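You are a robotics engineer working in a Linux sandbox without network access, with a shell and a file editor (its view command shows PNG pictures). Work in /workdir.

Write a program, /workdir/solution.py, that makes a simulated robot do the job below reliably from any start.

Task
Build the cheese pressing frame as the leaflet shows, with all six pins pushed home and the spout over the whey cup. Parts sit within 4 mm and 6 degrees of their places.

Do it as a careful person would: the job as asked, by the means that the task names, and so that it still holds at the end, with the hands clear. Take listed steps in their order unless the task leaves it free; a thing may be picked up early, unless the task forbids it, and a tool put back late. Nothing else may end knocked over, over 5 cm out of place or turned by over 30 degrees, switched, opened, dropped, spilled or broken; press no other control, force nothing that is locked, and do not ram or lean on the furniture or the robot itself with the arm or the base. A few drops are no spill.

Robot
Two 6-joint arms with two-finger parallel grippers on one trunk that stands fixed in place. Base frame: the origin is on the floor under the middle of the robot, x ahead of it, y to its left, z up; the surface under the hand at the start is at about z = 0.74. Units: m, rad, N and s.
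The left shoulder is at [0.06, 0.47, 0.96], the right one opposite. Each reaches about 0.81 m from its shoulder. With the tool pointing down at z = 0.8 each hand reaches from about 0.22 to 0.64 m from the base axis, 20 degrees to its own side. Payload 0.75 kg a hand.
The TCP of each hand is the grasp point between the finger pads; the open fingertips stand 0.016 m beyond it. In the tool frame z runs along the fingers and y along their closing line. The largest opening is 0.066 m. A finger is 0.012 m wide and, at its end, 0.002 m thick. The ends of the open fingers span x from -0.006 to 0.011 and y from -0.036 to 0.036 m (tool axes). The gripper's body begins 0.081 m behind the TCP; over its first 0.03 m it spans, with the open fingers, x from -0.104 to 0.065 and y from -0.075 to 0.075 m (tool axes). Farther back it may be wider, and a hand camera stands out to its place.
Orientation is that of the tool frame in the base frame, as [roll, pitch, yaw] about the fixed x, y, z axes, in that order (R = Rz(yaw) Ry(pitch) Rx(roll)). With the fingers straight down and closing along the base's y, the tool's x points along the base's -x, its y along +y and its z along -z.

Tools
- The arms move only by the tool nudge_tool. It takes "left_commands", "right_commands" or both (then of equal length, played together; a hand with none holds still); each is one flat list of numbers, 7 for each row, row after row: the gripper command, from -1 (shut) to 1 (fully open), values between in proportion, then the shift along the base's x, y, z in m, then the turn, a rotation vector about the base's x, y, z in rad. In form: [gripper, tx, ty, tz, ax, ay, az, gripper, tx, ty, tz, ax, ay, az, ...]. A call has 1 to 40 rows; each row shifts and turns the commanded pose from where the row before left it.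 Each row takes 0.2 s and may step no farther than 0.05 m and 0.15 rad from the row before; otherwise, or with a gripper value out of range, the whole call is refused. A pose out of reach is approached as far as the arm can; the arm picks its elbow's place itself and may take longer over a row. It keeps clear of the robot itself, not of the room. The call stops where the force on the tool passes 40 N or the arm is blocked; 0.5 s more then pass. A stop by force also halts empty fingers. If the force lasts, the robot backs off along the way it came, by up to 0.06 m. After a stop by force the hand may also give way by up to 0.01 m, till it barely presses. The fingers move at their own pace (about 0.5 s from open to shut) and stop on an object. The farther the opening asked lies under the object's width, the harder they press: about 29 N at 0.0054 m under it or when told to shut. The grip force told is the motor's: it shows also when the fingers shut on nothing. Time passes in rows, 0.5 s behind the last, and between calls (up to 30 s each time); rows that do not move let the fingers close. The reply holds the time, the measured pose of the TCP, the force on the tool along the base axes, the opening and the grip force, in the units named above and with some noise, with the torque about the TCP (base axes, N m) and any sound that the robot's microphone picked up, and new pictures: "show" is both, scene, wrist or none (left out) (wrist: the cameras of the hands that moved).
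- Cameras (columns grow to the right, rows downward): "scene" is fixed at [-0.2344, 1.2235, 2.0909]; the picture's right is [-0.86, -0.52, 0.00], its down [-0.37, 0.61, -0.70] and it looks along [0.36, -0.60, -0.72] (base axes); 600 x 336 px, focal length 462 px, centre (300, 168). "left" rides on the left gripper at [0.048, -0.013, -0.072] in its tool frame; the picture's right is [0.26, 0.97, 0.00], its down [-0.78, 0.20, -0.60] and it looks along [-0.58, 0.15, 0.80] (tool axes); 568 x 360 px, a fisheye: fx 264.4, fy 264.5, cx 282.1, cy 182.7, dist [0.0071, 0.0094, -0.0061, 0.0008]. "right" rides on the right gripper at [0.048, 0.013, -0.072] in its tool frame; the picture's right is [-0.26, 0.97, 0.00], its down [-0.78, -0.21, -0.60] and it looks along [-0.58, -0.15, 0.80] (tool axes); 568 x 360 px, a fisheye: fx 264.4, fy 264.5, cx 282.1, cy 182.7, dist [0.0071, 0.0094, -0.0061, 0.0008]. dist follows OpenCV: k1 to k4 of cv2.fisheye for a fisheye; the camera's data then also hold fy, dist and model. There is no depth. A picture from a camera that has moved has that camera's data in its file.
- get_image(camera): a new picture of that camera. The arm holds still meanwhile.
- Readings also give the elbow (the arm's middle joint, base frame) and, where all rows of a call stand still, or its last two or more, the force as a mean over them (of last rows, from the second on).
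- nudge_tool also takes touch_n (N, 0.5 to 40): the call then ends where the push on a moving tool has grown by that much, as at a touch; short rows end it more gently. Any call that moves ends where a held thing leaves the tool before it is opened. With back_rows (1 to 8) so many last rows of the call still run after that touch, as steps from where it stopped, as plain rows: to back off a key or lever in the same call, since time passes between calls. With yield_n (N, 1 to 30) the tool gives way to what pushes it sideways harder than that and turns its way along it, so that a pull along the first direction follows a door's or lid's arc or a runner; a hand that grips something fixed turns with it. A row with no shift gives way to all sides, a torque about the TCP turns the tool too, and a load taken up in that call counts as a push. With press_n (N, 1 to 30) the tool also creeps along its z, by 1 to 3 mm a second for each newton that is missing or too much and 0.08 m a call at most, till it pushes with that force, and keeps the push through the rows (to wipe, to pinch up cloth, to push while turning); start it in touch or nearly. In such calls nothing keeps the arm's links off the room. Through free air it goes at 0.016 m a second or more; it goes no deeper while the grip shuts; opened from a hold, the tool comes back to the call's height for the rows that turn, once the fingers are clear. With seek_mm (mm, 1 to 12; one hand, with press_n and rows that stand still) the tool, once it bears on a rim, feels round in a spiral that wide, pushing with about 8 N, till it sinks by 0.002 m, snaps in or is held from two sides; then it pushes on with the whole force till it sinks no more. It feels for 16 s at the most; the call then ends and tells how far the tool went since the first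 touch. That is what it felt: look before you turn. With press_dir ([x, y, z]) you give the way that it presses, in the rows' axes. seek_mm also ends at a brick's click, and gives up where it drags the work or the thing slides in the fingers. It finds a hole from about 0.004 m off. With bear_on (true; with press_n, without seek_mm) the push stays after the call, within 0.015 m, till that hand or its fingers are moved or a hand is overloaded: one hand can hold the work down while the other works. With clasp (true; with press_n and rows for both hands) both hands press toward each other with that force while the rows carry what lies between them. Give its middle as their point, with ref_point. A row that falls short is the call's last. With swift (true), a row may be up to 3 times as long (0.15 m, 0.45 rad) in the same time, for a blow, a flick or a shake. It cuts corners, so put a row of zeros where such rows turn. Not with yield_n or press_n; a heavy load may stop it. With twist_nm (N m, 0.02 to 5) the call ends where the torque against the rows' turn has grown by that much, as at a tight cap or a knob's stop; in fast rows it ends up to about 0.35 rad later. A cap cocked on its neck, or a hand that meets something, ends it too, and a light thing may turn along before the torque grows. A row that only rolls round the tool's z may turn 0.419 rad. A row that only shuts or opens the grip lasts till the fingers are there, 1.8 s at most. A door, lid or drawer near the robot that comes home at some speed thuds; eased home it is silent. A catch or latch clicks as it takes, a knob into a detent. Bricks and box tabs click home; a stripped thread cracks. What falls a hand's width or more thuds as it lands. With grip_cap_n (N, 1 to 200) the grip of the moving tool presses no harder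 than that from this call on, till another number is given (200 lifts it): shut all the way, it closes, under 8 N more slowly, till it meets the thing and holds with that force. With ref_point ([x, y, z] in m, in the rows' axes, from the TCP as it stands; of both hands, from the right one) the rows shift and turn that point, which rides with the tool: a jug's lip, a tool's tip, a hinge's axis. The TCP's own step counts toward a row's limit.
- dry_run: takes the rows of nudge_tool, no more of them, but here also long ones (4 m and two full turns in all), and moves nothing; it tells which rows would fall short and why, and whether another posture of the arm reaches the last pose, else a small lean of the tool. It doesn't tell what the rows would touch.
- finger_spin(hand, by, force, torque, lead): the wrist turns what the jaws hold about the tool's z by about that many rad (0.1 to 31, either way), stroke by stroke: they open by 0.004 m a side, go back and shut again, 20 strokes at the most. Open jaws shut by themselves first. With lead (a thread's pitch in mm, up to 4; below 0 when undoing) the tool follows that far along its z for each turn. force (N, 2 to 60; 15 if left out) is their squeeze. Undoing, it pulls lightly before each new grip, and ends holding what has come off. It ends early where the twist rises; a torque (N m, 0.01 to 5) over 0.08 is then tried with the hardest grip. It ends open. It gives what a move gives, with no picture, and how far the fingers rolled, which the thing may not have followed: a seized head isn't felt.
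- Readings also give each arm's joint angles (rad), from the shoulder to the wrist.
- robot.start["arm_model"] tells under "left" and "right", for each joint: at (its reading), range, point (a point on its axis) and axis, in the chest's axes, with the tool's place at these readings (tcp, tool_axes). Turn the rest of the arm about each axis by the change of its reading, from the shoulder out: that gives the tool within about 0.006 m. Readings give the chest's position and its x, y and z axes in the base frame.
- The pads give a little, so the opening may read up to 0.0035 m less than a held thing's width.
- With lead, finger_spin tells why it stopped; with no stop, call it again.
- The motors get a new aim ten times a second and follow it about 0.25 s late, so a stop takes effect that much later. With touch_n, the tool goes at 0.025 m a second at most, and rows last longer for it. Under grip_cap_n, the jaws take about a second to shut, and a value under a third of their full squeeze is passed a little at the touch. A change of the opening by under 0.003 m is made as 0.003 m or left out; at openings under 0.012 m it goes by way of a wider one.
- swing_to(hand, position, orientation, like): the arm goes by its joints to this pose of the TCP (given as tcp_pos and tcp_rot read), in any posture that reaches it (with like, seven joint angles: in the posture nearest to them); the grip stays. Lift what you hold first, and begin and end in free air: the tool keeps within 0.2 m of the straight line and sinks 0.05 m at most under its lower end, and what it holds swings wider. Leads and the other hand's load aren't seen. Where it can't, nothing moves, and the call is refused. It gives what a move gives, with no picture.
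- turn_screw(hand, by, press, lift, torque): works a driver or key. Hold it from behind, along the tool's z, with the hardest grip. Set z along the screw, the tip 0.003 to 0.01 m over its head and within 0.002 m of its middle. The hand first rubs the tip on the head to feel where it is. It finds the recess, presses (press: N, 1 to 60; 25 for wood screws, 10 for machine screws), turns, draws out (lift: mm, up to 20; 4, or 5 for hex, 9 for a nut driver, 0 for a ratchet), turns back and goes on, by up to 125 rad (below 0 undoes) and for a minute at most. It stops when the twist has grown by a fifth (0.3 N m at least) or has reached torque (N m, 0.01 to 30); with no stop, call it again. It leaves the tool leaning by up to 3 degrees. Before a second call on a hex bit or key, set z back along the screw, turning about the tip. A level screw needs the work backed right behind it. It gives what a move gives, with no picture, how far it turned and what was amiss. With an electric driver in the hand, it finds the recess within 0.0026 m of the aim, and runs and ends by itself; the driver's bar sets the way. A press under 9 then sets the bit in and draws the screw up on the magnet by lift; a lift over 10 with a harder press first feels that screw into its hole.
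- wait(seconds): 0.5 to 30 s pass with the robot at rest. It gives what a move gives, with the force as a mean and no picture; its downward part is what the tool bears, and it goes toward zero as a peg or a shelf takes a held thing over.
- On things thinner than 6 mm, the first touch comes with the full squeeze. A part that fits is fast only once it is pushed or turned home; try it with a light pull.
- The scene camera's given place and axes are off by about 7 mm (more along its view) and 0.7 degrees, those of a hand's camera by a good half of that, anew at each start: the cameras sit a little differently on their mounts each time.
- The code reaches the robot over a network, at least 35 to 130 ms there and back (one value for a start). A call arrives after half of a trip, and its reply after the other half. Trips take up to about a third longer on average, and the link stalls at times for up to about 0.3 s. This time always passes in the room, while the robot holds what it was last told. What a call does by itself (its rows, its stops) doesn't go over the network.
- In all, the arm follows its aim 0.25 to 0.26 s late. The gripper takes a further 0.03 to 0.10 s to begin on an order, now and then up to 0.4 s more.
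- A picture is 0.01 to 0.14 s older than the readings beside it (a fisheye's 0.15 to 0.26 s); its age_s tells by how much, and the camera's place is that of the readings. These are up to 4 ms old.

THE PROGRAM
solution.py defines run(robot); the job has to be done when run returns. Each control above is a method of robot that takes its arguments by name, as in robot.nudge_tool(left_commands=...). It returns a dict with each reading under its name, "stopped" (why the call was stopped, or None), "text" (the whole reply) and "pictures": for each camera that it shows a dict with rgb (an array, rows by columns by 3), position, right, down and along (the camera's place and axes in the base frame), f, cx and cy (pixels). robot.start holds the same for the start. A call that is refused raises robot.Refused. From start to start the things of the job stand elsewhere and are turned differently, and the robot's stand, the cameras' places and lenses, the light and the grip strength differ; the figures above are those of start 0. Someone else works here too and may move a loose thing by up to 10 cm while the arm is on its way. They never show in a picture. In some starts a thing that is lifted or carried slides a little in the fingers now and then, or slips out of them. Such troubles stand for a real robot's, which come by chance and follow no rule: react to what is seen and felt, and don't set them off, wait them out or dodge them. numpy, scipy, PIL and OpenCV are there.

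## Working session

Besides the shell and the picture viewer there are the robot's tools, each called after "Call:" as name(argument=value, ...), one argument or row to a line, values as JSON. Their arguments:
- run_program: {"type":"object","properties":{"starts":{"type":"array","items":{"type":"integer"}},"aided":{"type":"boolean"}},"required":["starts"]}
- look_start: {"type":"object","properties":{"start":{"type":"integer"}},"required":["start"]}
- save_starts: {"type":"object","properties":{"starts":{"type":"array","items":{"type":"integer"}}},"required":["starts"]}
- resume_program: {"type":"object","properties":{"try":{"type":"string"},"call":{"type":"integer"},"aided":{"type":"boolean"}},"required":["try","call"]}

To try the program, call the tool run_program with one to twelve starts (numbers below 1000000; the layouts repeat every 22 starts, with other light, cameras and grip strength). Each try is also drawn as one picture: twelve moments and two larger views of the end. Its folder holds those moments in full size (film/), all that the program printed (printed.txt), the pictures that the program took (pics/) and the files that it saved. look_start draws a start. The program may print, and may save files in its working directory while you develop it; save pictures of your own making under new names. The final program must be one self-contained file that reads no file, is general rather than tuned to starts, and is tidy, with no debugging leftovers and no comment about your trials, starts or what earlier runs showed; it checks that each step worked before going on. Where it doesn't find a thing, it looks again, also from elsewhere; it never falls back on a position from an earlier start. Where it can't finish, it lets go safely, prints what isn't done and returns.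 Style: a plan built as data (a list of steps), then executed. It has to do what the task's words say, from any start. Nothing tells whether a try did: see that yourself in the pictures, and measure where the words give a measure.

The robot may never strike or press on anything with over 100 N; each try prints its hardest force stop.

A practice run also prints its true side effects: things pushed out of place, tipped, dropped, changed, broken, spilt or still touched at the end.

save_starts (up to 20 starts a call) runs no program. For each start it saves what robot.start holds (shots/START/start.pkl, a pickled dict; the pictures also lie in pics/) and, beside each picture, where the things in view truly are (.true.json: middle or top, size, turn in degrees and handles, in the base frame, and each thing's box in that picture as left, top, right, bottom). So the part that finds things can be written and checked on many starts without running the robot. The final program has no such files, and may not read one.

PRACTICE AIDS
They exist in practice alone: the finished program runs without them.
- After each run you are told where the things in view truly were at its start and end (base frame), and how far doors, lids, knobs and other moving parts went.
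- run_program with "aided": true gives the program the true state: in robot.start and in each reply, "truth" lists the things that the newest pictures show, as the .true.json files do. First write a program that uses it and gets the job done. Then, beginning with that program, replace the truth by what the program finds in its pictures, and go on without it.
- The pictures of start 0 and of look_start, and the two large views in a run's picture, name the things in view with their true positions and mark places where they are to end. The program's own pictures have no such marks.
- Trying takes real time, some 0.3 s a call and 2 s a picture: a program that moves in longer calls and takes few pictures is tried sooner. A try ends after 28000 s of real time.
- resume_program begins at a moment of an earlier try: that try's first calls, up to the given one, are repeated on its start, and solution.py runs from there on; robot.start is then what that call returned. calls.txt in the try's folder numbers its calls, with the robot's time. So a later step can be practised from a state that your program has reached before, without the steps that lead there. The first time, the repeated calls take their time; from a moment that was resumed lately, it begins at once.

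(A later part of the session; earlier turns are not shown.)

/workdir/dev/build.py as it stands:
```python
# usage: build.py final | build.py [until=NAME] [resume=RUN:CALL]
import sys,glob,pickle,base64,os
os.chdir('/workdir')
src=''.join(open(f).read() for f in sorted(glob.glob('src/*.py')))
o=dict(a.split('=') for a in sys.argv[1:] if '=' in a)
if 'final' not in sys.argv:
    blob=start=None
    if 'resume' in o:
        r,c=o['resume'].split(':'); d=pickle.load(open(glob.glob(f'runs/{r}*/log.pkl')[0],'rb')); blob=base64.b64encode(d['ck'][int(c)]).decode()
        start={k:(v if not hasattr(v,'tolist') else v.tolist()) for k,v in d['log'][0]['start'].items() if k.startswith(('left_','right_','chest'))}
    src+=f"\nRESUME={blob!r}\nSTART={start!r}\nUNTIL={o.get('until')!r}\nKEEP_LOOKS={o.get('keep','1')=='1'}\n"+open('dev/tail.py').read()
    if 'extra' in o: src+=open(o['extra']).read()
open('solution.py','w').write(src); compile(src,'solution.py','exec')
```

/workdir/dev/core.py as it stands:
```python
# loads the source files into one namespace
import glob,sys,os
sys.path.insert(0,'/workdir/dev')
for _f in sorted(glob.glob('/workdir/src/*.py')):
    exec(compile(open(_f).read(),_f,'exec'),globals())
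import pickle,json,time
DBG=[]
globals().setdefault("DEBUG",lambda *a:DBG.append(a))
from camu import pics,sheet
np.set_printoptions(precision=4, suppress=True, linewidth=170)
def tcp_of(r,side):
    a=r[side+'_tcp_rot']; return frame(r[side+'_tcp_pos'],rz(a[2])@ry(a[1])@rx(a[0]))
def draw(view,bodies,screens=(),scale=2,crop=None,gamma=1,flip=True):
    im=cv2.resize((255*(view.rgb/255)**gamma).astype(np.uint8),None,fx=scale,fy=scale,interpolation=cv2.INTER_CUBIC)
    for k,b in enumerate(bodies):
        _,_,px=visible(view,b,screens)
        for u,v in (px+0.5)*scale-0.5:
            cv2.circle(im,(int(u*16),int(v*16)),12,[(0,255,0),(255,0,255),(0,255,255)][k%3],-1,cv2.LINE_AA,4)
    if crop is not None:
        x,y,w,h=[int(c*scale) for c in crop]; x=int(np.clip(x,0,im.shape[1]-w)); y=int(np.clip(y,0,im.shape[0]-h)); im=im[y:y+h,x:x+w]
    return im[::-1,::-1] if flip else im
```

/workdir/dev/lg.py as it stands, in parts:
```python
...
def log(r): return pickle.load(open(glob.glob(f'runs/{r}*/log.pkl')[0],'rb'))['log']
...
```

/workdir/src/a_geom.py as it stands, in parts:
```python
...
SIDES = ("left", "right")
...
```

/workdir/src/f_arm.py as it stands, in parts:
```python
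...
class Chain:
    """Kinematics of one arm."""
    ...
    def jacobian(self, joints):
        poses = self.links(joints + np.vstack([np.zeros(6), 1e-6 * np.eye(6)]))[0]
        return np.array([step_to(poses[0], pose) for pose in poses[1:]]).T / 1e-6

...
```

```bash
cd /workdir && cat src/d_view.py src/h_finder.py
```

```text
# ---------------------------------------------------------------- pictures

class View:
    """A picture with its lens, the supposed pose of its camera, and the edges found in it."""

    BINS = 8

    def __init__(self, picture):
        self.rgb = np.asarray(picture["rgb"])[..., :3].astype(np.float32)
        self.height, self.width = self.rgb.shape[:2]
        self.focal = np.array([picture["f"], picture.get("fy", picture["f"])], float)
        self.centre = np.array([picture["cx"], picture["cy"]], float)
        self.dist = np.array(picture["dist"], float) if picture.get("model") == "fisheye" else None
        u, _, v = np.linalg.svd(np.array([picture["right"], picture["down"], picture["along"]], float).T)
        self.pose = frame(picture["position"], u @ v)
        self.smooth = cv2.GaussianBlur(self.rgb, (0, 0), 0.6)
        self.free = np.zeros((self.height, self.width), np.uint8)
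        self.free[2:-2, 2:-2] = 1
        if self.dist is not None:
            rows, columns = np.indices(self.free.shape)
            self.free[np.hypot(columns - self.centre[0], rows - self.centre[1]) > 0.48 * self.width] = 0
        self._chamfer = None

    def pixels(self, points):
        """Pixel positions of points given in the camera's frame."""
        points = np.asarray(points, float)
        if self.dist is None:
            return points[..., :2] / np.maximum(points[..., 2:], 1e-6) * self.focal + self.centre
        r = np.hypot(points[..., 0], points[..., 1]) + 1e-12
        angle = np.arctan2(r, points[..., 2])
        square, (a, b, c, d) = np.minimum(angle ** 2, 2.0), self.dist
        bent = angle * (1 + square * (a + square * (b + square * (c + square * d))))
        return points[..., :2] * (bent / r)[..., None] * self.focal + self.centre

    def project(self, points):
        return self.pixels(carry(inverse(self.pose), points))

    def rays(self, pixels):
        flat = (np.asarray(pixels, float) - self.centre) / self.focal
        r = np.linalg.norm(flat, axis=-1, keepdims=True) + 1e-12
        angle = np.arctan(r)
        if self.dist is not None:
            angle, (a, b, c, d) = r, self.dist
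            for _ in range(6):
                square = angle ** 2
                angle = r / (1 + square * (a + square * (b + square * (c + square * d))))
        return np.concatenate([flat / r * np.sin(angle), np.cos(angle)], -1) @ self.pose[:3, :3].T

    def on_level(self, pixels, z):
        rays = self.rays(pixels)
        return self.pose[:3, 3] + rays * ((z - self.pose[2, 3]) / np.minimum(rays[..., 2:], -1e-3))

    def lookup(self, image, pixels):
        index = np.rint(pixels).astype(int)
        return image[np.clip(index[..., 1], 0, self.height - 1), np.clip(index[..., 0], 0, self.width - 1)]

    def shows(self, pixels):
        return self.lookup(self.free, pixels) > 0

    def chamfer(self):
        """For each direction of an edge's normal, the distance of every pixel to such an edge."""
        if self._chamfer is None:
            soft = cv2.GaussianBlur(self.rgb, (0, 0), 1.0)
            gx, gy = cv2.Sobel(soft, -1, 1, 0) / 8, cv2.Sobel(soft, -1, 0, 1) / 8
            xx, yy, xy = (gx * gx).sum(2), (gy * gy).sum(2), (gx * gy).sum(2)
            angle = np.arctan2(2 * xy, xx - yy) / 2
            size = 16 * np.sqrt((xx + yy + np.hypot(xx - yy, 2 * xy)) / 2)
            edge = cv2.Canny((size * np.cos(angle)).astype(np.int16), (size * np.sin(angle)).astype(np.int16),
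                             16 * 3.0, 16 * 6.0, L2gradient=True) > 0
            maps = []
            for k in range(self.BINS):
                fits = np.abs(wrap(2 * (angle - k * np.pi / self.BINS))) < 2 * 22 * DEG
                maps.append(cv2.distanceTransform(1 - (edge & fits).astype(np.uint8), cv2.DIST_L2, 5))
            self._chamfer = np.array(maps)
        return self._chamfer

    def edge_offsets(self, pixels, normals, reach):
        """Along each normal, the offset of the likeliest edge within about the reach, and its strength."""
        steps = np.arange(-np.ceil(2 * reach + 2), np.ceil(2 * reach + 2) + 0.25, 0.5)
        tangents = normals[:, ::-1] * [1, -1]
        profile = 0
        for aside in (-1.2, 0, 1.2):
            at = ((pixels + aside * tangents)[:, None] + steps[:, None] * normals[:, None]).astype(np.float32)
            profile = profile + cv2.remap(self.smooth, at[..., 0], at[..., 1], cv2.INTER_CUBIC,
                                          borderMode=cv2.BORDER_REPLICATE) / 3
        slope = np.linalg.norm(profile[:, 2:] - profile[:, :-2], axis=2)
        left, middle, right = slope[:, :-2], slope[:, 1:-1], slope[:, 2:]
        offsets = steps[2:-2] + 0.25 * np.clip((right - left) / (2 * middle - left - right + 1e-6), -1, 1)
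        strength = np.where((middle >= left) & (middle > right), middle ** 2 / (middle ** 2 + 7.0 ** 2), 0)
        best = np.argmax(strength * np.sqrt(middle) * np.exp(-0.5 * (offsets / reach) ** 2), axis=1)
        index = np.arange(len(pixels))
        return offsets[index, best], strength[index, best]


@dataclass(eq=False)
class Body:
    """A shape at a pose in the base frame."""
    shape: Shape
    pose: np.ndarray


@dataclass
class Trace:
    """The visible edges of a body in a view."""
    points: np.ndarray      # in the body's frame
    pixels: np.ndarray
    normals: np.ndarray
    slopes: np.ndarray      # pixel motion for a motion of the point in the base frame
    weights: np.ndarray

    def motion(self, world, origin):
        """Pixel motion for a step (shift and turn about the origin) of the points."""
        return np.concatenate([self.slopes, np.cross((world - origin)[:, None], self.slopes)], axis=2)


def visible(view, body, screens=()):
    """Points, tangents and pixels of the body's edges that nothing hides from the camera."""
    eye = view.pose[:3, 3]
    own_eye = carry(inverse(body.pose), eye)
    points, tangents = body.shape.edges(own_eye)
    pixels = view.project(carry(body.pose, points))
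    keep = view.shows(pixels)
    keep[keep] = ~body.shape.hides(own_eye, points[keep])
    for screen in screens:
        if screen is not body and keep.any():
            to_screen = inverse(screen.pose)
            keep[keep] = ~screen.shape.hides(carry(to_screen, eye), carry(to_screen @ body.pose, points[keep]), 0.1 * MM)
    return points[keep], tangents[keep], pixels[keep]


def trace(view, body, screens=()):
    points, tangents, pixels = visible(view, body, screens)
    world = carry(body.pose, points)
    slopes = np.stack([view.project(world + 1e-5 * axis) - pixels for axis in np.eye(3)], axis=2) / 1e-5
    along = np.einsum("nij,nj->ni", slopes, tangents @ body.pose[:3, :3].T)
    normals = unit(along[:, ::-1] * [1, -1])
    weights = np.minimum(np.linalg.norm(along, axis=1) * body.shape.spacing * MM / 3, 1)
    if len(points) > 1:
        i, j = cKDTree(pixels).query_pairs(4.0, output_type="ndarray").T
        apart = np.abs(((pixels[i] - pixels[j]) * normals[i]).sum(1))
        crowded = (np.abs((normals[i] * normals[j]).sum(1)) > 0.95) & (apart > 0.5) & (apart < 2.5)
        weights[np.union1d(i[crowded], j[crowded])] *= 0.25
    return Trace(points, pixels, normals, slopes, weights)


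def search(view, edges, motion, cov, rng, tries=1500):
    """The step, drawn from a prior, that lays traced edges best onto those of the picture, and its score."""
    pick = rng.choice(len(edges.weights), min(220, len(edges.weights)), replace=False)
    pixels, motion, weights = edges.pixels[pick], motion[pick], edges.weights[pick] + 0.05
    bins = np.rint(np.arctan2(*edges.normals[pick].T[::-1]) / np.pi * View.BINS).astype(int) % View.BINS
    chamfer = view.chamfer()
    metric = np.einsum("nia,nib->ab", motion, motion) / len(pick)
    precision = np.linalg.inv(cov)
    width = max(np.sqrt(np.trace(metric @ cov)) / 3.5, 1.0)
    steps = rng.standard_normal((tries, len(cov))) @ np.linalg.cholesky(cov).T * 1.3
    steps[0] = 0
    while True:
        at = np.rint(pixels + np.einsum("nia,ha->hni", motion, steps, optimize=True)).astype(int)
        columns, rows = np.clip(at[..., 0], 0, view.width - 1), np.clip(at[..., 1], 0, view.height - 1)
        close = np.where(view.free[rows, columns] > 0, np.exp(-0.5 * (chamfer[bins, rows, columns] / width) ** 2), 0.3)
        scores = close @ weights / weights.sum() - 0.004 * ((steps @ precision) * steps).sum(1)
        order = np.argsort(-scores)
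        if width < 0.9:
            return steps[order[0]], scores[order[0]]
        best = steps[order[:tries // 40]]
        jitter = np.linalg.cholesky(np.linalg.inv(precision + 3 * metric / width ** 2))
        steps = np.vstack([best, best[rng.integers(len(best), size=tries // 2)]
                           + rng.standard_normal((tries // 2, len(cov))) @ jitter.T])
        width *= 0.72


def measure(view, edges, reach):
    """Offsets of the picture's edges from the traced ones, with weights that shut out stray matches."""
    offsets, strength = view.edge_offsets(edges.pixels, edges.normals, reach)
    return offsets, edges.weights * strength / (1 + (offsets / (0.6 * reach)) ** 2) ** 2


def agreement(view, edges, sections):
    """The share of the traced edges that the picture shows: over all, and in the worst section of the body."""
    offsets, strength = view.edge_offsets(edges.pixels, edges.normals, 1.0)
    shown = edges.weights * strength * np.exp(-0.5 * offsets ** 2)
    section = np.linalg.norm(edges.points[:, None] - sections, axis=2).argmin(1)
    share = shown.sum() / edges.weights.sum()
    return share, ((np.bincount(section, shown) + 1.5 * share) / (np.bincount(section, edges.weights) + 1.5)).min()


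@dataclass
class Fit:
    """How a body's edges fit a picture: the step to the best pose, and what the picture says about such steps."""
    step: np.ndarray
    information: np.ndarray
    pull: np.ndarray
    agreement: float
    weakest: float
    extent: float


def in_the_way(view, body, bodies):
    """Those bodies that may stand between the camera and this one."""
    def cone(one):
        centre, radius = one.shape.ball
        ray = carry(one.pose, centre) - view.pose[:3, 3]
        length = np.linalg.norm(ray)
        return ray / length, np.arcsin(radius / length) if radius < length else np.pi, length - radius, length + radius

    ray, angle, _, far = cone(body)
    cones = [(other, *cone(other)) for other in bodies if other is not body]
    return [other for other, way, wide, near, _ in cones if near < far and np.arccos(np.clip(way @ ray, -1, 1)) < angle + wide]


def fit(view, body, prior, bodies, rng, doubt=None):
    """Fits a body whose pose has the given covariance. The search for it spans the doubt, if that is given."""
    screens = in_the_way(view, body, bodies)
    edges = trace(view, body, screens)
    if edges.weights.sum() < 4:
        return None
    doubt = prior if doubt is None else doubt
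    motion = edges.motion(carry(body.pose, edges.points), body.pose[:3, 3])
    blur = np.sqrt(np.einsum("nia,ab,nib->", motion, doubt, motion) / len(motion))
    step = search(view, edges, motion, doubt, rng, 3000 if blur > 15 else 1200)[0] if blur > 1.2 else np.zeros(6)
    precision = np.linalg.inv(prior)
    for reach in (2.5, 2.0, 1.5, 1.2, 1.2):
        pose = nudged(body.pose, step)
        edges = trace(view, Body(body.shape, pose), screens)
        if edges.weights.sum() < 4:
            return None
        offsets, weights = measure(view, edges, reach)
        slopes = np.einsum("ni,nia->na", edges.normals, edges.motion(carry(pose, edges.points), pose[:3, 3]))
        weighted = slopes.T * weights / 0.9 ** 2
        information, pull = weighted @ slopes, weighted @ (offsets + slopes @ step)
        step = np.linalg.solve(information + precision, pull)
    return Fit(step, information, pull, *agreement(view, edges, body.shape.sections), edges.weights.sum())


# ---------------------------------------------------------------- finding things

# Colours as warmth, greenness and lightness (logarithms; the table sets the white balance): means and spreads.
COLOURS = {
    "white": ((0.0, 0.01, 0.3), (0.14, 0.07, 0.45)), "brown": ((0.53, 0.025, -0.3), (0.24, 0.06, 0.55)),
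    "pale": ((0.5, 0.1, 0.05), (0.24, 0.07, 0.3)), "cheese": ((0.4, 0.14, 0.15), (0.25, 0.1, 0.4)),
    "blue": ((-0.78, 0.0, -0.15), (0.22, 0.08, 0.35)), "yellow": ((0.88, 0.3, -0.4), (0.35, 0.14, 0.5)),
    "dark": ((-0.02, 0.01, -0.7), (0.14, 0.06, 0.35)), "red": ((0.87, -0.32, -0.25), (0.3, 0.14, 0.45)),
}
LYING = np.array([[0, 0, 1.0], [1, 0, 0], [0, 1, 0]])


def scattered(features, count):
    """Indices of rows that lie far apart."""
    chosen, apart = [], np.full(len(features), np.inf)
    for _ in range(min(count, len(features))):
        chosen.append(int(np.argmax(apart)))
        apart = np.minimum(apart, np.linalg.norm(features - features[chosen[-1]], axis=1))
    return chosen


class Kind:
    """How a kind of thing looks, and how it lies on the table."""

    def __init__(self, name, colour, sweep, rotation=np.eye(3), count=1, coloured=lambda x, y, z: True):
        """The sweep is the range of turns on the table, in degrees, that a search has to try."""
        self.name, self.shape, self.colour, self.sweep, self.count = name, SHAPES[name], colour, sweep * DEG, count
        low, high = self.shape.skeleton.min(0), self.shape.skeleton.max(0)
        points = np.random.default_rng(0).uniform(low - 9 * MM, high + 9 * MM, (12000, 3))
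        depth, painted = self.shape.distance(points), coloured(*points.T / MM)
        core, halo = points[painted & (depth < -1.2 * MM)], points[painted & (depth > 5 * MM) & (depth < 9 * MM)]
        self.core, self.halo = core[:40], halo[scattered(halo, 80)]
        turned = self.shape.skeleton @ rotation.T
        middle = (turned.min(0) + turned.max(0)) / 2
        self.resting = frame([-middle[0], -middle[1], -turned[:, 2].min()], rotation)

    def at(self, x, y, yaw):
        return frame([x, y, TABLE], rz(yaw)) @ self.resting

    def stencil(self):
        """Some of the level edges that show from above when it lies: their points and headings."""
        eye = carry(inverse(self.resting), [0.01, 0.02, 3.0])
        points, tangents = self.shape.edges(eye)
        keep = ~self.shape.hides(eye, points + self.resting[2, :3] * 0.6 * MM)
        points, tangents = carry(self.resting, points), tangents @ self.resting[:3, :3].T
        keep &= (np.abs(tangents[:, 2]) < 0.4) & (points[:, 2] > 0.5 * MM) & (points[:, 2] < 0.07)
        points, headings = points[keep], np.arctan2(tangents[keep, 1], tangents[keep, 0])
        chosen = scattered(np.column_stack([points, 0.01 * np.cos(2 * headings), 0.01 * np.sin(2 * headings)]), 48)
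        return points[chosen], headings[chosen]

    def yaws(self):
        reach = np.linalg.norm(self.stencil[0][:, :2], axis=1).max()
        count = max(1, int(self.sweep / min(0.006 / reach, 12 * DEG)))
        return (np.arange(count) / count - 0.5) * self.sweep

    def doubt(self, wide):
        """How far its pose may differ from a supposed one on the table. Pins and the peg may lie on other things."""
        height, tilt = {"pin": (6 * MM, 10 * DEG), "peg": (3 * MM, 0.5 * DEG)}.get(self.name, (0.3 * MM, 0.3 * DEG))
        return spread([wide, wide, height], [tilt, tilt, wide / MM * DEG])


KINDS = {kind.name: kind for kind in (
    Kind("base", "brown", 120, coloured=lambda x, y, z: (z < 18) & (x > -64)),
    Kind("pin rest", "white", 180), Kind("guide bar", "brown", 180), Kind("lever", "brown", 360),
    Kind("tall post", "pale", 360, LYING), Kind("short post", "pale", 360, LYING), Kind("plunger", "white", 360, LYING),
    Kind("dish", "white", 360), Kind("mould", "cheese", 0, coloured=lambda x, y, z: (z > 34) & (np.hypot(x, y) < 18)),
    Kind("follower", "blue", 0), Kind("cup", "yellow", 0), Kind("peg", "yellow", 0), Kind("large weight", "dark", 0),
    Kind("middling weight", "dark", 0), Kind("small weight", "dark", 0),
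    Kind("pin", "red", 360, count=6, coloured=lambda x, y, z: x < -2),
)}


class Overhead:
    """A view laid flat at a few levels, telling how near each cell is to an edge of each heading."""

    CELL, HEADINGS, BORDER = 3 * MM, 12, 56
    LEVELS = np.array([5, 11, 18, 27, 40, 58]) * MM

    def __init__(self, shot):
        self.shot, self.view = shot, shot.view
        centre = self.view.pose[:2, 3] + 0.3 * self.view.pose[:2, 2]
        self.xs, self.ys = (np.arange(max(c - 0.38, low), min(c + 0.38, high), self.CELL)
                            for c, low, high in zip(centre, (0.1, -0.75), (0.95, 0.8)))
        self.grid = np.stack(np.meshgrid(self.xs, self.ys, [TABLE], indexing="ij"), -1)[:, :, 0]
        self.pixels = [self.view.project(self.grid + EZ * level) for level in self.LEVELS]
        self.nearness, self.likeness = functools.cache(self._nearness), functools.cache(self._likeness)

    def _nearness(self, level):
        view, pixels = self.view, self.pixels[level]
        along_x, along_y = np.gradient(pixels, axis=(0, 1))
        area = np.abs(along_x[..., 0] * along_y[..., 1] - along_x[..., 1] * along_y[..., 0])
        distances = view.lookup(view.chamfer().transpose(1, 2, 0), pixels)
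        maps = []
        for angle in np.arange(self.HEADINGS) * np.pi / self.HEADINGS:
            tangent = np.cos(angle) * along_x + np.sin(angle) * along_y
            bins = np.rint(np.arctan2(tangent[..., :1], -tangent[..., 1:]) / np.pi * View.BINS).astype(int) % View.BINS
            width = np.maximum(0.8 * area / (np.linalg.norm(tangent, axis=-1) + 1e-9), 1.1)
            maps.append(np.exp(-0.5 * (np.take_along_axis(distances, bins, 2)[..., 0] / width) ** 2))
        maps = np.array(maps, np.float32)
        return np.pad((maps - 0.5 * maps.mean(0)) * view.shows(pixels), ((0, 0), (self.BORDER,) * 2, (self.BORDER,) * 2))

    def _likeness(self, level, colour):
        pixels = self.pixels[level]
        return np.pad((self.shot.likeness(pixels, colour) * self.view.shows(pixels)).astype(np.float32), self.BORDER)

    def propose(self, kind, count):
        """The best few poses for a kind of thing lying on the table."""
        (points, headings), core = kind.stencil, carry(kind.resting, kind.core[:16])
        levels, core_levels = (np.abs(p[:, 2:] - self.LEVELS).argmin(1) for p in (points, core))
        rows, columns = self.grid.shape[:2]
        best, best_yaw = np.zeros((rows, columns), np.float32), np.zeros((rows, columns))
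        for yaw in kind.yaws():
            cells, core_cells = (np.rint(p @ rz(yaw)[:2].T / self.CELL).astype(int) + self.BORDER for p in (points, core))
            bins = np.rint((headings + yaw) / np.pi * self.HEADINGS).astype(int) % self.HEADINGS
            edge = sum(self.nearness(level)[k, i:i + rows, j:j + columns] for level, k, (i, j) in zip(levels, bins, cells))
            fill = sum(self.likeness(level, kind.colour)[i:i + rows, j:j + columns] for level, (i, j) in zip(core_levels, core_cells))
            score = edge / len(points) * np.minimum(fill / len(core) / 0.4, 1)
            best_yaw[score > best] = yaw
            np.maximum(best, score, out=best)
        for _ in range(count):
            i, j = np.unravel_index(np.argmax(best), best.shape)
            if best[i, j] < 0.18:
                return
            best[max(i - 3, 0):i + 4, max(j - 3, 0):j + 4] = 0
            yield kind.at(self.xs[i], self.ys[j], best_yaw[i, j])


@dataclass(eq=False)
class Candidate:
    """A thing that a picture seems to show."""
    kind: Kind
    start: np.ndarray
    found: Fit
    whole: float
    merit: float

    @property
    def pose(self):
        return nudged(self.start, self.found.step)


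class Shot:
    """A picture of a hand's camera, taken at the pose that the belief holds, and what can be learned from it."""

    def __init__(self, belief, side, picture):
        self.belief, self.side, self.view = belief, side, View(picture)
        limb = belief.limbs[side]
        belief.move(side, limb.joints_at(self.view.pose))
        self.open = self.view.free.copy()
        self._mask_fingers()
        red, green, blue = np.log(self.view.smooth + 10).transpose(2, 0, 1)
        self.tones = np.dstack([red - blue, green - (red + blue) / 2, (red + green + blue) / 3])
        table = (self.beyond > 0) & (red - blue < -0.12) & (np.abs(self.tones[..., 1]) < 0.12) & (blue > 4.5)
        self.clipped = self.view.smooth.max(2) > 247
        if table.sum() > 6000:
            limb.table_tone[2] = np.median(self.tones[table, 2])
        if (table & ~self.clipped).sum() > 6000:
            limb.table_tone[:2] = np.median(self.tones[table & ~self.clipped, :2], axis=0)
        self.tones -= (limb.table_tone - (-0.31, 0.03, 0)) * (0.6, 0.6, 1)

    def _mask_fingers(self):
        limb, view = self.belief.limbs[self.side], self.view
        view.pose = limb.mount
        grid = np.stack(np.meshgrid(np.arange(0.5, view.width, 2), np.arange(0.5, view.height, 2)), -1)
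        eye = limb.mount[:3, 3]
        hidden = finger_shape(limb.gap).hides(eye, eye + 0.2 * view.rays(grid.reshape(-1, 2)), 0.6 * MM)
        hidden = cv2.resize(hidden.reshape(grid.shape[:2]).astype(np.uint8), (view.width, view.height))
        self.beyond = self.open & (1 - hidden)
        self.refresh()

    def refresh(self, thing=None):
        """Brings the view up to the belief. Only a thing in this hand can lie in front of the fingers."""
        self.view.pose = self.belief.camera(self.side)
        self.view.free = self.open if thing is not None and thing.holder == self.side else self.beyond

    def screens(self, but=None):
        belief = self.belief
        bodies = [Body(thing.shape, belief.pose(thing)) for thing in belief.things if thing is not but and not thing.lost]
        if but is not None and but.holder == self.side:
            bodies.append(belief.hand_bodies(self.side)[0])
        return bodies + belief.hand_bodies(other_side(self.side)) + belief.table.fixtures

    def likeness(self, pixels, colour):
        """How well pixels match a colour. Overexposed ones may be paler."""
        (mean, wide), tones = np.array(COLOURS[colour]), self.view.lookup(self.tones, pixels)
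        plain, pale = ((((tones - mean * fade) / wide) ** 2).sum(-1) for fade in (1, np.array([0.5, 0.7, 1])))
        return np.exp(-0.5 * np.where(self.view.lookup(self.clipped, pixels), np.minimum(plain, pale), plain))

    def well_placed(self, thing_pose, shape):
        """Whether the camera is near enough to a thing, and high enough over it, to judge what it is."""
        ray = self.view.pose[:3, 3] - carry(thing_pose, shape.ball[0])
        return np.linalg.norm(ray) < 0.46 and unit(ray)[2] > 0.72

    def _in_sight(self, points, screens, margin=0.0):
        seen, eye = self.view.shows(self.view.project(points)), self.view.pose[:3, 3]
        for screen in screens:
            into = inverse(screen.pose)
            seen &= ~screen.shape.hides(carry(into, eye), carry(into, points), margin)
        return seen

    def colouring(self, kind, pose, screens):
        """How much of the thing is in sight, how well that has its colour, and how much the colour spills over."""
        body = Body(kind.shape, pose)
        screens = in_the_way(self.view, body, screens)
        core, halo = carry(pose, kind.core), carry(pose, kind.halo)
        seen = self._in_sight(core, screens)
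        fill = self.likeness(self.view.project(core[seen]), kind.colour).mean() if seen.any() else 0.0
        whole = min(seen.mean(), self.view.shows(self.view.project(carry(pose, kind.shape.skeleton))).mean())
        beside = self._in_sight(2 * halo - self.view.pose[:3, 3], screens + [body], 3 * MM)
        spill = np.sort(self.likeness(self.view.project(halo[beside]), kind.colour))[-3:].mean() if beside.any() else 0.0
        return whole, fill, spill

    def map_table(self):
        """Notes where the picture shows the bare table."""
        table = self.belief.table
        self.refresh()
        pixels = self.view.project(table.grid)
        warmth, greenness, lightness = self.view.lookup(self.tones, pixels).transpose(2, 0, 1)
        near = self.view.shows(pixels) & (np.linalg.norm(table.grid - self.view.pose[:3, 3], axis=2) < 0.6)
        table.seen |= near
        table.bare |= near & (warmth < -0.13) & (np.abs(greenness - 0.02) < 0.08) & (lightness > -0.4)
        for base in self.belief.of_kind("base"):
            table.place_fixtures(base.pose[:3, 3])

    def calibrate(self):
        """Finds the camera's place on the hand from the edges of the fingers."""
        belief, limb = self.belief, self.belief.limbs[self.side]
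        self.view.free = self.open
        slopes = belief.tool_slopes(self.side) - belief.camera_slopes(self.side, limb.tool()[:3, 3])
        found = fit(self.view, belief.hand_bodies(self.side)[0], belief.doubt(slopes), [], belief.rng)
        if found and found.agreement > 0.6:
            belief.absorb(slopes, found.information, found.pull, spread(0.3 * MM, 0.4 * DEG))
        self._mask_fingers()

    def learn(self, thing, found):
        belief, origin = self.belief, self.belief.pose(thing)[:3, 3]
        floor = 0.05 * MM + 0.0012 * np.linalg.norm(origin - self.view.pose[:3, 3])
        belief.absorb(belief.slopes(thing) - belief.camera_slopes(self.side, origin), found.information, found.pull,
                      spread(floor, floor / thing.shape.ball[1]))
        thing.sightings += 1

    def track(self, thing):
        """Fits a known thing and learns from it. True if it shows, False if it should but does not, else None."""
        belief, pose, kind = self.belief, self.belief.pose(thing), KINDS[thing.kind]
        self.refresh(thing)
        prior = belief.doubt(belief.slopes(thing) - belief.camera_slopes(self.side, pose[:3, 3]))
        screens, whole = self.screens(thing), 0
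        for slack in (0, kind.doubt(4 * MM))[:1 if thing.holder or thing.fitted or thing.kind == "base" else 2]:
            found = fit(self.view, Body(thing.shape, pose), prior + slack, screens, belief.rng)
            if found is None or found.extent < 12:
                return None
            whole, fill, _ = self.colouring(kind, nudged(pose, found.step), screens)
            surprise = found.step @ np.linalg.solve(prior + slack, found.step)
            if found.agreement > 0.58 and found.weakest > 0.3 and surprise < 40 and (fill > 0.12 or whole < 0.3):
                belief.loosen(thing, np.zeros((6, 6)) + slack)
                self.learn(thing, found)
                return True
            if whole < 0.8:
                return None
        return False

    def track_all(self):
        """Fits all things, the large and sure ones first, and returns what track() says of each."""
        things = [thing for thing in self.belief.things if not thing.lost]
        things.sort(key=lambda thing: (thing.kind != "base", -thing.shape.ball[1]))
        return {thing: self.track(thing) for thing in things}

    def candidates(self, overhead, kind):
        belief, screens = self.belief, self.screens()
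        for pose in overhead.propose(kind, 2 * kind.count + 1):
            if belief.occupied(kind.name, pose):
                continue
            camera = belief.doubt(belief.camera_slopes(self.side, pose[:3, 3]))
            found = fit(self.view, Body(kind.shape, pose), camera + kind.doubt(30 * MM), screens, belief.rng,
                        camera + kind.doubt(2.5 * MM))
            if found and found.extent > 14:
                whole, fill, spill = self.colouring(kind, nudged(pose, found.step), screens)
                merit = found.agreement - 1.5 * max(0.62 - found.weakest, 0) - max(0.45 - fill, 0) - 0.25 * max(spill - 0.4, 0) * (kind.name not in FIXED)
                yield Candidate(kind, pose, found, whole, merit)

    def discover(self, names, merit=0.66, whole=0.96):
        """Looks for missing things of these kinds and adds those that show clearly."""
        belief = self.belief
        self.refresh()
        names = [name for name in names if belief.missing(name)]
        overhead = Overhead(self) if names else None
        found = [one for name in names for one in self.candidates(overhead, KINDS[name])]
        claimed = []
        for one in sorted(found, key=lambda one: -(one.merit - 0.5) * one.found.extent):
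            name = one.kind.name
            if one.merit < merit - 0.08 or not belief.missing(name) or belief.occupied(name, one.pose, claimed):
                continue
            plain = one.whole >= whole and self.well_placed(one.pose, one.kind.shape)
            if one.merit > merit and (one.whole > 0.6 if name in FIXED else plain):
                thing = belief.add(name, one.start, one.kind.doubt(30 * MM))
                self.learn(thing, one.found)
            else:
                claimed.append(Body(one.kind.shape, one.pose))
                belief.hints.append(one)
        self.refresh()
```

```bash
cd /workdir && cat runs/017*/trace.txt | cut -c1-220 | head -150; cat dev/x2.py; cat dev/fol.py dev/lg.py
```

```text
47 ==== STEP short post call 47
47 next_move short post -> move short post 0.2 
47 take short post left c0.0+0.2 w26 gap46 z[  0  87 -50] x[ 0 50 87] at[ 0 -8 99]
49  look l 10 -short post dtool [-0.4  0.8 -0. ]
49 /take !! Setback('the short post is not where it was')
51 look l 14 dtool [-0.1  0.2  0.2]
53 look l 7 dtool [ 0.   0.3 -0.5]
55 look l 11 dtool [-0.   0.1 -0.7]
57 look l 9 -dish -mould NEW short post dtool [-0.   0.4 -0.3]
57 next_move short post -> move short post 0.7 
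57 take short post left c0.5+0.2 w26 gap37 z[  0  87 -50] x[ 0 50 87] at[ 0 -8 99]
59  look l 10 dtool [-0.1  0.7  0.4]
60  jaws 36.8m -> None 37.0
62  look l 9 -mould dtool [0.  0.3 0.1]
66  settle  -> 2.10 
68  settle  -> 0.80 
69  jaws 0.0m -> None 25.5
70  jaws 0.0m -> None 25.5
72  look l 8 -mould held:True dtool [0.  0.4 0.2] dheld [-1.1 -0.2  0.8  0.3  0.  -0. ]
72 fit 
72  bring 
75   look l 7 held:True dtool [0.4 0.7 0.3] dheld [-0.5 -0.4  0.2 -0.2 -0.1  0.3]
75  /bring -> left c0.0+0.2 w26 gap34 z[  1  87 -50] x[ 0 50 87] at[ 0 -7 99] 
77  line_up 46.4m 1 -> 6.22 F[0.1, 0.3, 2.3] miss[ 2.1 48.3]
80  line_up 40.4m 2 -> 2.83 F[-0.1, -0.6, -1.4] miss[ 1.  39.6]
81  look l 7 held:True dtool [-0.1  0.2  0.2] dheld [ 0.6  0.2 -0.2 -0.1  0.1 -0.1]
86  line_up 38.4m -> 2.81 F[-2.8, 2.1, -1.6] miss[ 0.9 37.1]
87  push 29.4m -> 6.6m F[-0.3, 1.2, 5.6] miss[ 2.7 36. ]
90  line_up 40.4m 2 -> 2.13 F[1.3, -1.1, -4.9] miss[ 0.7 40.5]
91  look l 7 held:True dtool [-0.   0.3  0.2] dheld [-0.5  0.2 -1.2 -0.1 -0.7 -0.1]
97  line_up 38.4m -> 2.66 F[-1.0, 1.2, -1.4] miss[ 0.9 37.2]
98  push 29.4m -> -0.5m F[0.6, 0.2, 0.8] miss[ 0.4 28.9]
99  push 14.9m -> -0.2m F[1.8, -0.9, 0.5] miss[ 0.5 14.7]
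100  push 0.7m -> 3.2m F[-3.5, 2.8, 1.9] miss[1.5 3.9]
101  push -5.0m -> 5.1m F[-7.2, 6.5, 5.6] miss[1.6 0.1]
102  look l 8 held:True dtool [-0.1  0.7  0.4] dheld [-0.6  0.3 -1.2 -0.1 -0.7 -0.1]
103  push 0.5m -> 0.3m F[0.2, -0.4, 1.3] miss[1.  0.8]
104  jaws 33.8m -> None 33.3
106  look l 11 dtool [-0.1  0.4  0.3]
106 ==== STEP tall post call 106
106 next_move tall post -> move tall post 0.0 
106 take tall post left c0.0+0.0 w26 gap46 z[  0  87 -50] x[ 0 50 87] at[ 0 -8 86]
108  jaws 66.0m -> None 66.1
109  look l 10 -mould dtool [-0.4  0.8  0.4]
110  jaws 45.8m -> None 45.9
112  look l 10 dtool [-0.5  0.3 -0.1]
114  settle  -> 0.42 
118  settle  -> 3.01 
119  jaws 0.0m -> None 25.5
120  jaws 0.0m -> None 25.5
122  look l 8 held:True dtool [-0.4  0.9  0.1] dheld [ 1.   1.6  2.1  0.3  1.2 -1.2]
122 fit 
122  bring 
124   look l 8 held:True dtool [-0.6  0.8 -0.6] dheld [-1.5 -1.8 -2.4  0.5 -1.3  0.8]
124  /bring -> left c0.0+0.0 w26 gap34 z[  0  85 -52] x[ 2 52 85] at[ 0 -6 85] 
126  line_up 46.4m 1 -> 2.52 F[-3.5, 1.3, -1.4] miss[ 0.8 47.4]
129  line_up 40.4m 2 -> 1.59 F[2.2, -0.3, -1.4] miss[ 0.5 39.9]
130  look l 8 held:True dtool [-0.2  0.9 -0.4] dheld [ 0.2  0.   0.3  0.   0.2 -0.1]
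135  line_up 38.4m -> 2.45 F[-1.1, 0.1, -1.7] miss[ 0.8 39.8]
136  push 29.4m -> 7.2m F[-1.2, 2.6, 7.9] miss[ 3.1 36.6]
139  line_up 40.4m 2 -> 1.64 F[-0.3, 0.3, -1.5] miss[ 0.5 41.2]
140  look l 8 held:True dtool [-0.   0.1 -0. ] dheld [-1.1  0.3 -2.1 -0.1 -1.6 -0.2]
146  line_up 38.4m -> 3.31 F[-1.6, -0.2, -1.6] miss[ 1.1 37.9]
147  push 29.4m -> 1.0m F[0.4, -0.7, 1.6] miss[ 0.6 30.4]
148  push 16.4m -> 0.5m F[-1.7, 0.5, 1.7] miss[ 0.1 16.9]
149  push 2.9m -> 0.1m F[-4.5, 0.6, 2.5] miss[1.5 3. ]
150  push -5.0m -> 7.0m F[-10.2, 5.3, 9.4] miss[2.4 2. ]
151  look l 8 held:True dtool [-0.2  0.4 -0.1] dheld [-0.4  0.3 -1.  -0.1 -0.8 -0.2]
152  push 2.0m -> 0.2m F[2.2, -0.7, 1.5] miss[0.7 2.2]
153  jaws 33.8m -> None 33.6
155  look l 10 dtool [-0.4  0.2 -0.1]
155 ==== STEP right socket pin call 155
155 next_move pin -> move pin 0.1 
155 take pin right c0.1+0.0 w16 gap36 z[ 50   0 -87] x[-87   0 -50] at[-16   0  12]
158  look r 9 dtool [-1.3 -0.9  0.1]
159  jaws 35.8m -> None 36.1
161  look r 6 dtool [-0.  -0.8 -0.7]
162  settle  -> 0.62 
163  settle  -> 0.30 
164  jaws 0.0m -> None 14.6
165  jaws 0.0m -> None 14.6
167  look r 7 held:True dtool [-0.8 -0.3 -0.2] dheld [-0.9  0.2 -0.2 -0.3  0.7 -0.5]
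167 fit 
167  bring 
170   look r 9 held:True dtool [ 0.7  1.1 -0.2] dheld [-0.3 -0.1 -0.4  0.2 -1.2  0.4]
170  /bring -> right c0.1+0.0 w16 gap24 z[ 51  -1 -86] x[-86   1 -51] at[-17   0  11] 
172  line_up 50.0m 1 -> 1.27 F[0.4, -0.4, -0.9] miss[ 0.4 50.5]
175  line_up 44.0m 2 -> 1.49 F[1.9, 3.3, -1.8] miss[ 0.5 43.3]
176  look r 10 held:True dtool [-1.   0.4 -0.1] dheld [ 0.1 -0.   0.6 -0.   0.9 -0. ]
181  line_up 42.0m -> 4.79 F[1.8, 2.6, -1.4] miss[ 1.6 40.9]
182  push 33.0m -> 1.4m F[-3.5, -8.2, 2.1] miss[ 1.5 34.4]
183  push 20.4m -> 0.3m F[-5.5, -10.8, 2.3] miss[ 0.3 20.7]
184  push 6.7m -> 2.3m F[-4.2, -10.8, 1.7] miss[0.9 9. ]
185  push -5.0m -> 3.0m F[-6.6, -10.5, 3.2] miss[ 0.5 -2. ]
186  look r 8 -pin held:False dtool [-0.8  0.4 -0.5] dheld [-0.  0. -0.  0.  0.  0.]
187  push 0 -> -1.7m F[5.7, 10.1, -2.3] miss[ 0.8 -1.7]
188  jaws 23.8m -> None 23.5
190  look r 9 dtool [-0.5  0.3 -0.7]
190 ==== STEP left socket pin call 190
190 next_move pin -> move pin 0.4 
190 take pin right c0.2+0.0 w16 gap36 z[ 50   0 -87] x[-87   0 -50] at[-16   0  12]
192  jaws 66.0m -> None 66.1
193  look r 7 dtool [-0.6  0.5 -0.1]
194  jaws 35.8m -> None 36.1
196  look r 5 dtool [-0.8  0.2 -1. ]
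197  settle  -> 0.96 
200  settle  -> 0.94 
201  jaws 0.0m -> None 14.6
202  jaws 0.0m -> None 14.6
204  look r 7 held:True dtool [-0.1  0.1 -0.7] dheld [-0.7 -0.   0.1  0.1  0.7  0.2]
204 fit 
204  bring 
207   look r 6 -pin held:False dtool [-0.6  1.6  0.2] dheld [-0.   0.   0.1  0.   0.   0. ]
207  /bring -> right c0.2+0.0 w16 gap24 z[ 51   0 -86] x[-86   0 -51] at[-17   0  12] 
209  line_up 50.0m 1 -> 9.78 F[2.0, 5.2, -0.4] miss[ 3.4 50.8]
212  line_up 44.0m 2 -> 5.17 F[0.3, 1.8, -1.3] miss[ 1.7 45.5]
213  look r 6 held:True dtool [-0.7  0.5 -0.3] dheld [ 0.7  0.  -0.7  0.1  0.7  0.1]
219  line_up 42.0m -> 1.70 F[1.2, 6.2, -1.2] miss[ 0.5 41.3]
220  push 33.0m -> 3.8m F[-3.6, -9.1, 2.4] miss[ 0.9 36.8]
221  push 22.8m -> 3.5m F[-4.8, -8.4, 2.1] miss[ 0.9 26.3]
222  push 12.3m -> 3.8m F[-4.9, -10.1, 2.6] miss[ 0.8 16. ]
223  push 2.0m -> 4.7m F[-5.0, -11.0, 3.8] miss[1.  6.7]
224  push -5.0m -> 10.7m F[-9.7, -15.4, 7.1] miss[2.3 5.7]
225  look r 5 -pin held:False dtool [-0.4  0.3 -0.5] dheld [-0.  0.  0.  0. -0.  0.]
226  push 6.1m -> 0.8m F[6.8, 14.4, -5.2] miss[1.4 6.9]
227  jaws 23.8m -> None 23.5
229  look r 8 dtool [-0.4  0.4 -0.3]

def run(robot):
    def show(r): print(r['clock'], r['left_tcp_pos'], r['left_tcp_rot'], r['left_wrist_force'], r['stopped'], [l for l in r['text'].split('\n') if not l.startswith(('left_', 'right_', 'chest', 'clock'))])
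    def go(rows, **kw): r = robot.nudge_tool(left_commands=[float(v) for row in rows for v in (-1, *row, 0, 0, 0)], **kw); show(r); return r
    go([(0, 0, 0)])
    for off in ((0.002, 0.001), (-0.003, 0.002)):
        go([(*off, 0)])
        go([(0, 0, 0)] * 3, press_n=10, seek_mm=4, press_dir=[0, 0, -1])
        robot.get_image(camera='left')
        r = go([(0, 0, 0.005)] * 11); go([(0, 0, -0.004)] * 3)
from lg import *
L=log(sys.argv[1]); a,b=int(sys.argv[2]),int(sys.argv[3])
f=lambda v:' '.join(f'{1000*x:5.1f}' for x in v)
for e in L:
    if e['kind']=='follow' and a<=e['call']<=b:
        print(e['call'],'B' if e['bearing'] else ' ',e['n'],'want',f(np.clip(e['goal']-e['q0'],-.0999,.0999)),'| short',f(e['goal']-e['q1']),'| aim-q',f(e['aim1']-e['q1']),'| play',f(e['play1']))
from core import *
import glob,zlib,types
os.chdir('/workdir')
def log(r): return pickle.load(open(glob.glob(f'runs/{r}*/log.pkl')[0],'rb'))['log']
def pic(L,c):
    p=dict(next(e for e in L if e['kind']=='get_image' and e['call']==c)['pic']); p['rgb']=cv2.imdecode(p['rgb'],1); return p
def snap(L,c): return next(e for e in L if e['kind']=='snap' and e['call']==c)
def overlay(L,c,scale=1,crop=None,lines=True,focus=None,size=(240,180),gamma=0.85):
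    s=snap(L,c); v=View(pic(L,c)); v.pose=s['camera']
    B=[Body(SHAPES[k],p) for k,p,r,h in s['things']]; H=[Body(finger_shape(g),t) for t,g in s['tools'].values()]
    if focus is not None:
        k,p,*_=next((t for t in s['things'] if t[3]),None) if focus[0]=='held' else min((t for t in s['things'] if t[0]==focus[0]),key=lambda t:np.linalg.norm(t[1][:3,3]-v.pose[:3,3]))
        px=v.project(carry(p,np.array(focus[1])*MM)); crop=(px[0]-size[0]/2,px[1]-size[1]/2,*size)
    return np.ascontiguousarray(draw(v,B+H if lines else [],B+H,scale=scale,crop=crop,gamma=gamma))
def belief_at(L,c):
    g={}; exec(open('dev/tail.py').read().split('def brief')[0],globals())
    st=dict(L[0]['start']); st['pictures']={s:dict(rgb=np.zeros((8,8,3)),f=1,cx=0,cy=0,position=[0,0,0],right=EX,down=EY,along=EZ) for s in SIDES}
    shop=Workshop(types.SimpleNamespace(start=st)); unpack(shop,snap(L,c)['before'] if not isinstance(c,bytes) else c); return shop
if __name__=='__main__':
    # lg.py RUN calls... [s=scale] [raw] [f=kind:x,y,z] [w=W,H]
    L=log(sys.argv[1]); o=dict(a.split('=') for a in sys.argv[2:] if '=' in a); C=[int(a) for a in sys.argv[2:] if a.isdigit()]
    f=o.get('f'); f=f and (f.split(':')[0].replace('_',' '),eval(f.split(':')[1]) if ':' in f else (0,0,0))
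    ims=[overlay(L,c,float(o.get('s',2 if f else 1)),lines=l,focus=f,size=eval(o.get('w','240,180'))) for l in ((False,) if 'raw' in sys.argv else (False,True) if 'both' in sys.argv else (True,)) for c in C]
    sheet(ims,'v/a.png',int(o.get('c',min(len(ims),len(C) if 'both' in sys.argv and len(C)>1 else 3 if f else 2))),C*2)
```

```bash
cd /workdir && cat > dev/x3.py <<'E'

def run(robot):
    def show(r): print(r['clock'], r['right_tcp_pos'], r['right_tcp_rot'], r['right_wrist_force'], r['right_finger_gap'], r['stopped'], [l for l in r['text'].split('\n') if not l.startswith(('left_', 'right_', 'chest', 'clock'))])
    def go(rows, **kw): r = robot.nudge_tool(right_commands=[float(v) for row in rows for v in (-1, *row, 0, 0, 0)], **kw); show(r); return r
    go([(0, 0, 0)])
    go([(0, 0, 0)] * 3, press_n=10, press_dir=[1, 0, 0])
    go([(0, 0, 0)])
    go([(0, 0, 0)] * 3, press_n=20, press_dir=[1, 0, 0])
    go([(0, 0, 0)])
    go([(0, 0, 0)] * 10, press_n=20, press_dir=[1, 0, 0])
    go([(0, 0, 0)])
    robot.get_image(camera='right')
    go([(-0.002, 0, 0)])
    go([(-0.002, 0, 0)])
    go([(-0.002, 0, 0)])
    go([(-0.002, 0, 0)])
E
python dev/build.py extra=dev/x3.py
```

```text
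(no output)
```

Call:
resume_program(
  try="017_start33",
  call=224,
)

```text
start 33: the program ran to its end; ended at 461 s after 12 calls; force stops 1, the hardest at 42 N; side effects: wj pin5 is still touched; picture: runs/024_start33/film.png
truly, at the start (base frame, m): tall post middle [0.583, 0.375, 0.753], turned 78.0 degrees; short post middle [0.522, 0.37, 0.753], turned 90.0 degrees; spouted dish middle [0.561, -0.198, 0.754], turned 6.0 degrees; baby cheese mould middle [0.681, -0.279, 0.77], turned 107.0 degrees; blue follower middle [0.376, -0.14, 0.755], turned -164.0 degrees; guide bar middle [0.451, 0.373, 0.749], turned -88.0 degrees; forked plunger middle [0.315, 0.296, 0.75], turned -127.0 degrees; press lever middle [0.557, 0.125, 0.751], turned -67.0 degrees; weight peg middle [0.447, -0.447, 0.78], turned -175.0 degrees; knobbed pin middle [0.424, 0.178, 0.748], turned -96.0 degrees; knobbed pin middle [0.274, 0.023, 0.748], turned -134.0 degrees; knobbed pin middle [0.343, -0.018, 0.748], turned -149.0 degrees; knobbed pin middle [0.26, -0.405, 0.75], turned 32.0 degrees; knobbed pin middle [0.267, -0.343, 0.756], turned -104.0 degrees; knobbed pin middle [0.389, -0.362, 0.748], turned -123.0 degrees; large iron weight middle [0.497, -0.327, 0.748], turned -112.0 degrees
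truly, at the end (base frame, m): tall post middle [0.43, 0.135, 0.857], turned 90.0 degrees; short post middle [0.43, -0.035, 0.837], turned 90.0 degrees; spouted dish middle [0.561, -0.198, 0.754], turned 6.0 degrees; baby cheese mould middle [0.681, -0.279, 0.77], turned 107.0 degrees; blue follower middle [0.376, -0.14, 0.755], turned -164.0 degrees; guide bar middle [0.451, 0.373, 0.749], turned -88.0 degrees; forked plunger middle [0.315, 0.296, 0.75], turned -127.0 degrees; press lever middle [0.557, 0.125, 0.751], turned -67.0 degrees; weight peg middle [0.447, -0.447, 0.78], turned -175.0 degrees; knobbed pin middle [0.424, 0.178, 0.748], turned -96.0 degrees; knobbed pin middle [0.274, 0.023, 0.748], turned -134.0 degrees; knobbed pin middle [0.343, -0.018, 0.748], turned -149.0 degrees; knobbed pin middle [0.422, -0.034, 0.782], turned -91.0 degrees; knobbed pin middle [0.42, 0.135, 0.782], turned -92.0 degrees; large iron weight middle [0.497, -0.327, 0.748], turned -112.0 degrees; middling iron weight middle [0.532, -0.074, 0.748], turned -106.0 degrees
452.1 [0.3863, 0.1346, 0.7922] [2.503, 0.412, 2.791] [-9.8, -16.5, 7.2] 0.0146 None ["right joints allow a turn about the tool's z of: [1.222, -4.712]"]
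453.2 [0.3876, 0.1358, 0.7911] [2.508, 0.41, 2.791] [-13.7, -22.9, 9.1] 0.0146 None ["right joints allow a turn about the tool's z of: [1.222, -4.712]"]
454.0 [0.3876, 0.1358, 0.791] [2.506, 0.41, 2.791] [-13.5, -22.0, 9.2] 0.0146 None ["right joints allow a turn about the tool's z of: [1.222, -4.712]"]
455.1 [0.3922, 0.138, 0.7867] [2.519, 0.408, 2.808] [-16.5, -25.9, 8.8] 0.0146 None ["right joints allow a turn about the tool's z of: [1.222, -4.712]"]
455.9 [0.3923, 0.1381, 0.7867] [2.517, 0.407, 2.808] [-15.7, -24.8, 8.7] 0.0146 None ["right joints allow a turn about the tool's z of: [1.222, -4.712]"]
457.5 [0.3987, 0.1413, 0.7825] [2.532, 0.391, 2.808] [0.3, 3.2, 3.7] 0.0126 stopped in row 6 (right hand): the force on the tool passed its limit at 42 N (the readings are from after the stop); the commanded pose is now the measured one ["right joints allow a turn about the tool's z of: [1.396, -4.712]", 'stops so far: 1, the hardest at 42 N', 'stopped in row 6 (right hand): the force on the tool passed its limit at 42 N (the readings are from after the stop); the commanded pose is now the measured one']
458.2 [0.3987, 0.1412, 0.7826] [2.532, 0.391, 2.808] [1.1, 4.4, 3.8] 0.0126 None ["right joints allow a turn about the tool's z of: [1.396, -4.712]", 'stops so far: 1, the hardest at 42 N']
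459.1 [0.3986, 0.1412, 0.7825] [2.532, 0.393, 2.806] [2.1, 6.0, 3.9] 0.0126 None ["right joints allow a turn about the tool's z of: [1.396, -4.712]", 'stops so far: 1, the hardest at 42 N']
459.8 [0.3985, 0.1412, 0.7826] [2.529, 0.393, 2.805] [4.5, 9.0, 1.8] 0.0126 None ["right joints allow a turn about the tool's z of: [1.396, -4.712]", 'stops so far: 1, the hardest at 42 N']
460.6 [0.3982, 0.141, 0.7826] [2.522, 0.394, 2.803] [7.4, 15.5, -1.2] 0.0126 None ["right joints allow a turn about the tool's z of: [1.396, -4.712]", 'stops so far: 1, the hardest at 42 N']
461.3 [0.3981, 0.1407, 0.7827] [2.52, 0.396, 2.803] [9.6, 18.7, -2.5] 0.0126 None ["right joints allow a turn about the tool's z of: [1.222, -4.712]", 'stops so far: 1, the hardest at 42 N']
```

```bash
cd /workdir && cat > dev/stiff.py <<'E'
from lg import *
import matplotlib if False else None
E
cat > dev/stiff.py <<'E'
from lg import *
np.set_printoptions(precision=2,suppress=True,linewidth=200)
for run in sys.argv[1:]:
    L=log(run); D={s:[] for s in SIDES}; last=None
    for e in L:
        if e['kind']=='nudge_tool': last=e['r']
        if e['kind']=='follow':
            s=e['side']; ch=Chain(s,np.array([0,0,.9601])); J=ch.jacobian(e['q1'])
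            w=np.r_[last[s+'_wrist_force'],last[s+'_moment']]
            D[s].append(np.r_[e['aim1']-e['q1'],-J.T@w,e['bearing']])
    for s in SIDES:
        A=np.array(D[s])
        if len(A)<8: continue
        print(run,s,len(A))
        for j in range(6):
            x,y=A[:,j],A[:,6+j]; X=np.c_[x,np.ones(len(x))]; c=np.linalg.lstsq(X,y,rcond=None)[0]
            fr=A[:,12]==0
            print(' q',j,'K %.1f off %.2f res %.3f'%(c[0],c[1],np.std(y-X@c)),'slack',np.percentile(x[fr],[5,25,50,75,95])*1e3,'tau',np.percentile(y[fr],[5,25,50,75,95]),'max',np.abs(y).max().round(2))
print([k for k in last])
E
python dev/stiff.py 017
```

```text
017 left 78
 q 0 K 20.3 off 0.06 res 0.554 slack [-7.82 -6.51 -2.9   3.68  8.51] tau [-0.89 -0.23  0.1   0.43  0.89] max 1.42
 q 1 K 30.5 off -0.37 res 1.115 slack [-22.34  -6.95   7.87  19.85  30.11] tau [-2.03 -0.95 -0.61  0.46  1.34] max 3.48
 q 2 K 17.5 off 0.08 res 0.961 slack [-24.92 -19.22 -15.62  18.54  33.38] tau [-1.6  -0.84 -0.1   0.69  1.62] max 3.05
 q 3 K 2.1 off 0.01 res 0.278 slack [-9.62 12.51 20.6  26.31 39.57] tau [-0.32 -0.13  0.02  0.28  0.46] max 0.63
 q 4 K -1.6 off 0.06 res 0.737 slack [-58.52 -48.43  25.29  29.02  32.78] tau [-0.99 -0.23  0.16  0.46  1.36] max 2.23
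 q 5 K -0.3 off -0.00 res 0.047 slack [-42.45 -34.3  -28.39 -20.98   5.5 ] tau [-0.07 -0.03  0.01  0.04  0.07] max 0.15
017 right 48
 q 0 K -11.3 off 0.08 res 0.592 slack [-8.85 -2.17 -1.28  0.06  2.12] tau [-0.86 -0.24  0.16  0.33  0.93] max 1.5
 q 1 K 35.3 off -0.03 res 0.697 slack [-23.99 -11.04  -5.3    6.27  16.79] tau [-1.36 -0.55 -0.1   0.37  0.92] max 2.49
 q 2 K 79.0 off 1.02 res 1.141 slack [-29.36 -22.85 -17.45 -12.12  15.61] tau [-2.19 -1.24  0.41  1.16  1.63] max 3.05
 q 3 K 3.8 off -0.16 res 0.231 slack [ 3.85 11.51 15.55 24.95 34.72] tau [-0.38 -0.25  0.    0.07  0.23] max 0.61
 q 4 K -12.2 off -0.24 res 1.112 slack [-33.04  -9.16  -2.63   7.13  15.  ] tau [-1.73 -0.56  0.16  0.71  1.25] max 2.33
 q 5 K 0.4 off 0.00 res 0.040 slack [-36.98 -26.17 -17.97  -3.35   0.76] tau [-0.06 -0.03  0.    0.03  0.05] max 0.15
['stopped', 'clock', 'left_tcp_pos', 'left_tcp_rot', 'left_wrist_force', 'left_moment', 'left_finger_gap', 'left_grip_force', 'left_joint angles', 'left_elbow', 'right_tcp_pos', 'right_tcp_rot', 'right_wrist_force', 'right_moment', 'right_finger_gap', 'right_grip_force', 'right_joint angles', 'right_elbow', "right joints allow a turn about the tool's z of", 'chest position', 'chest axes']
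```

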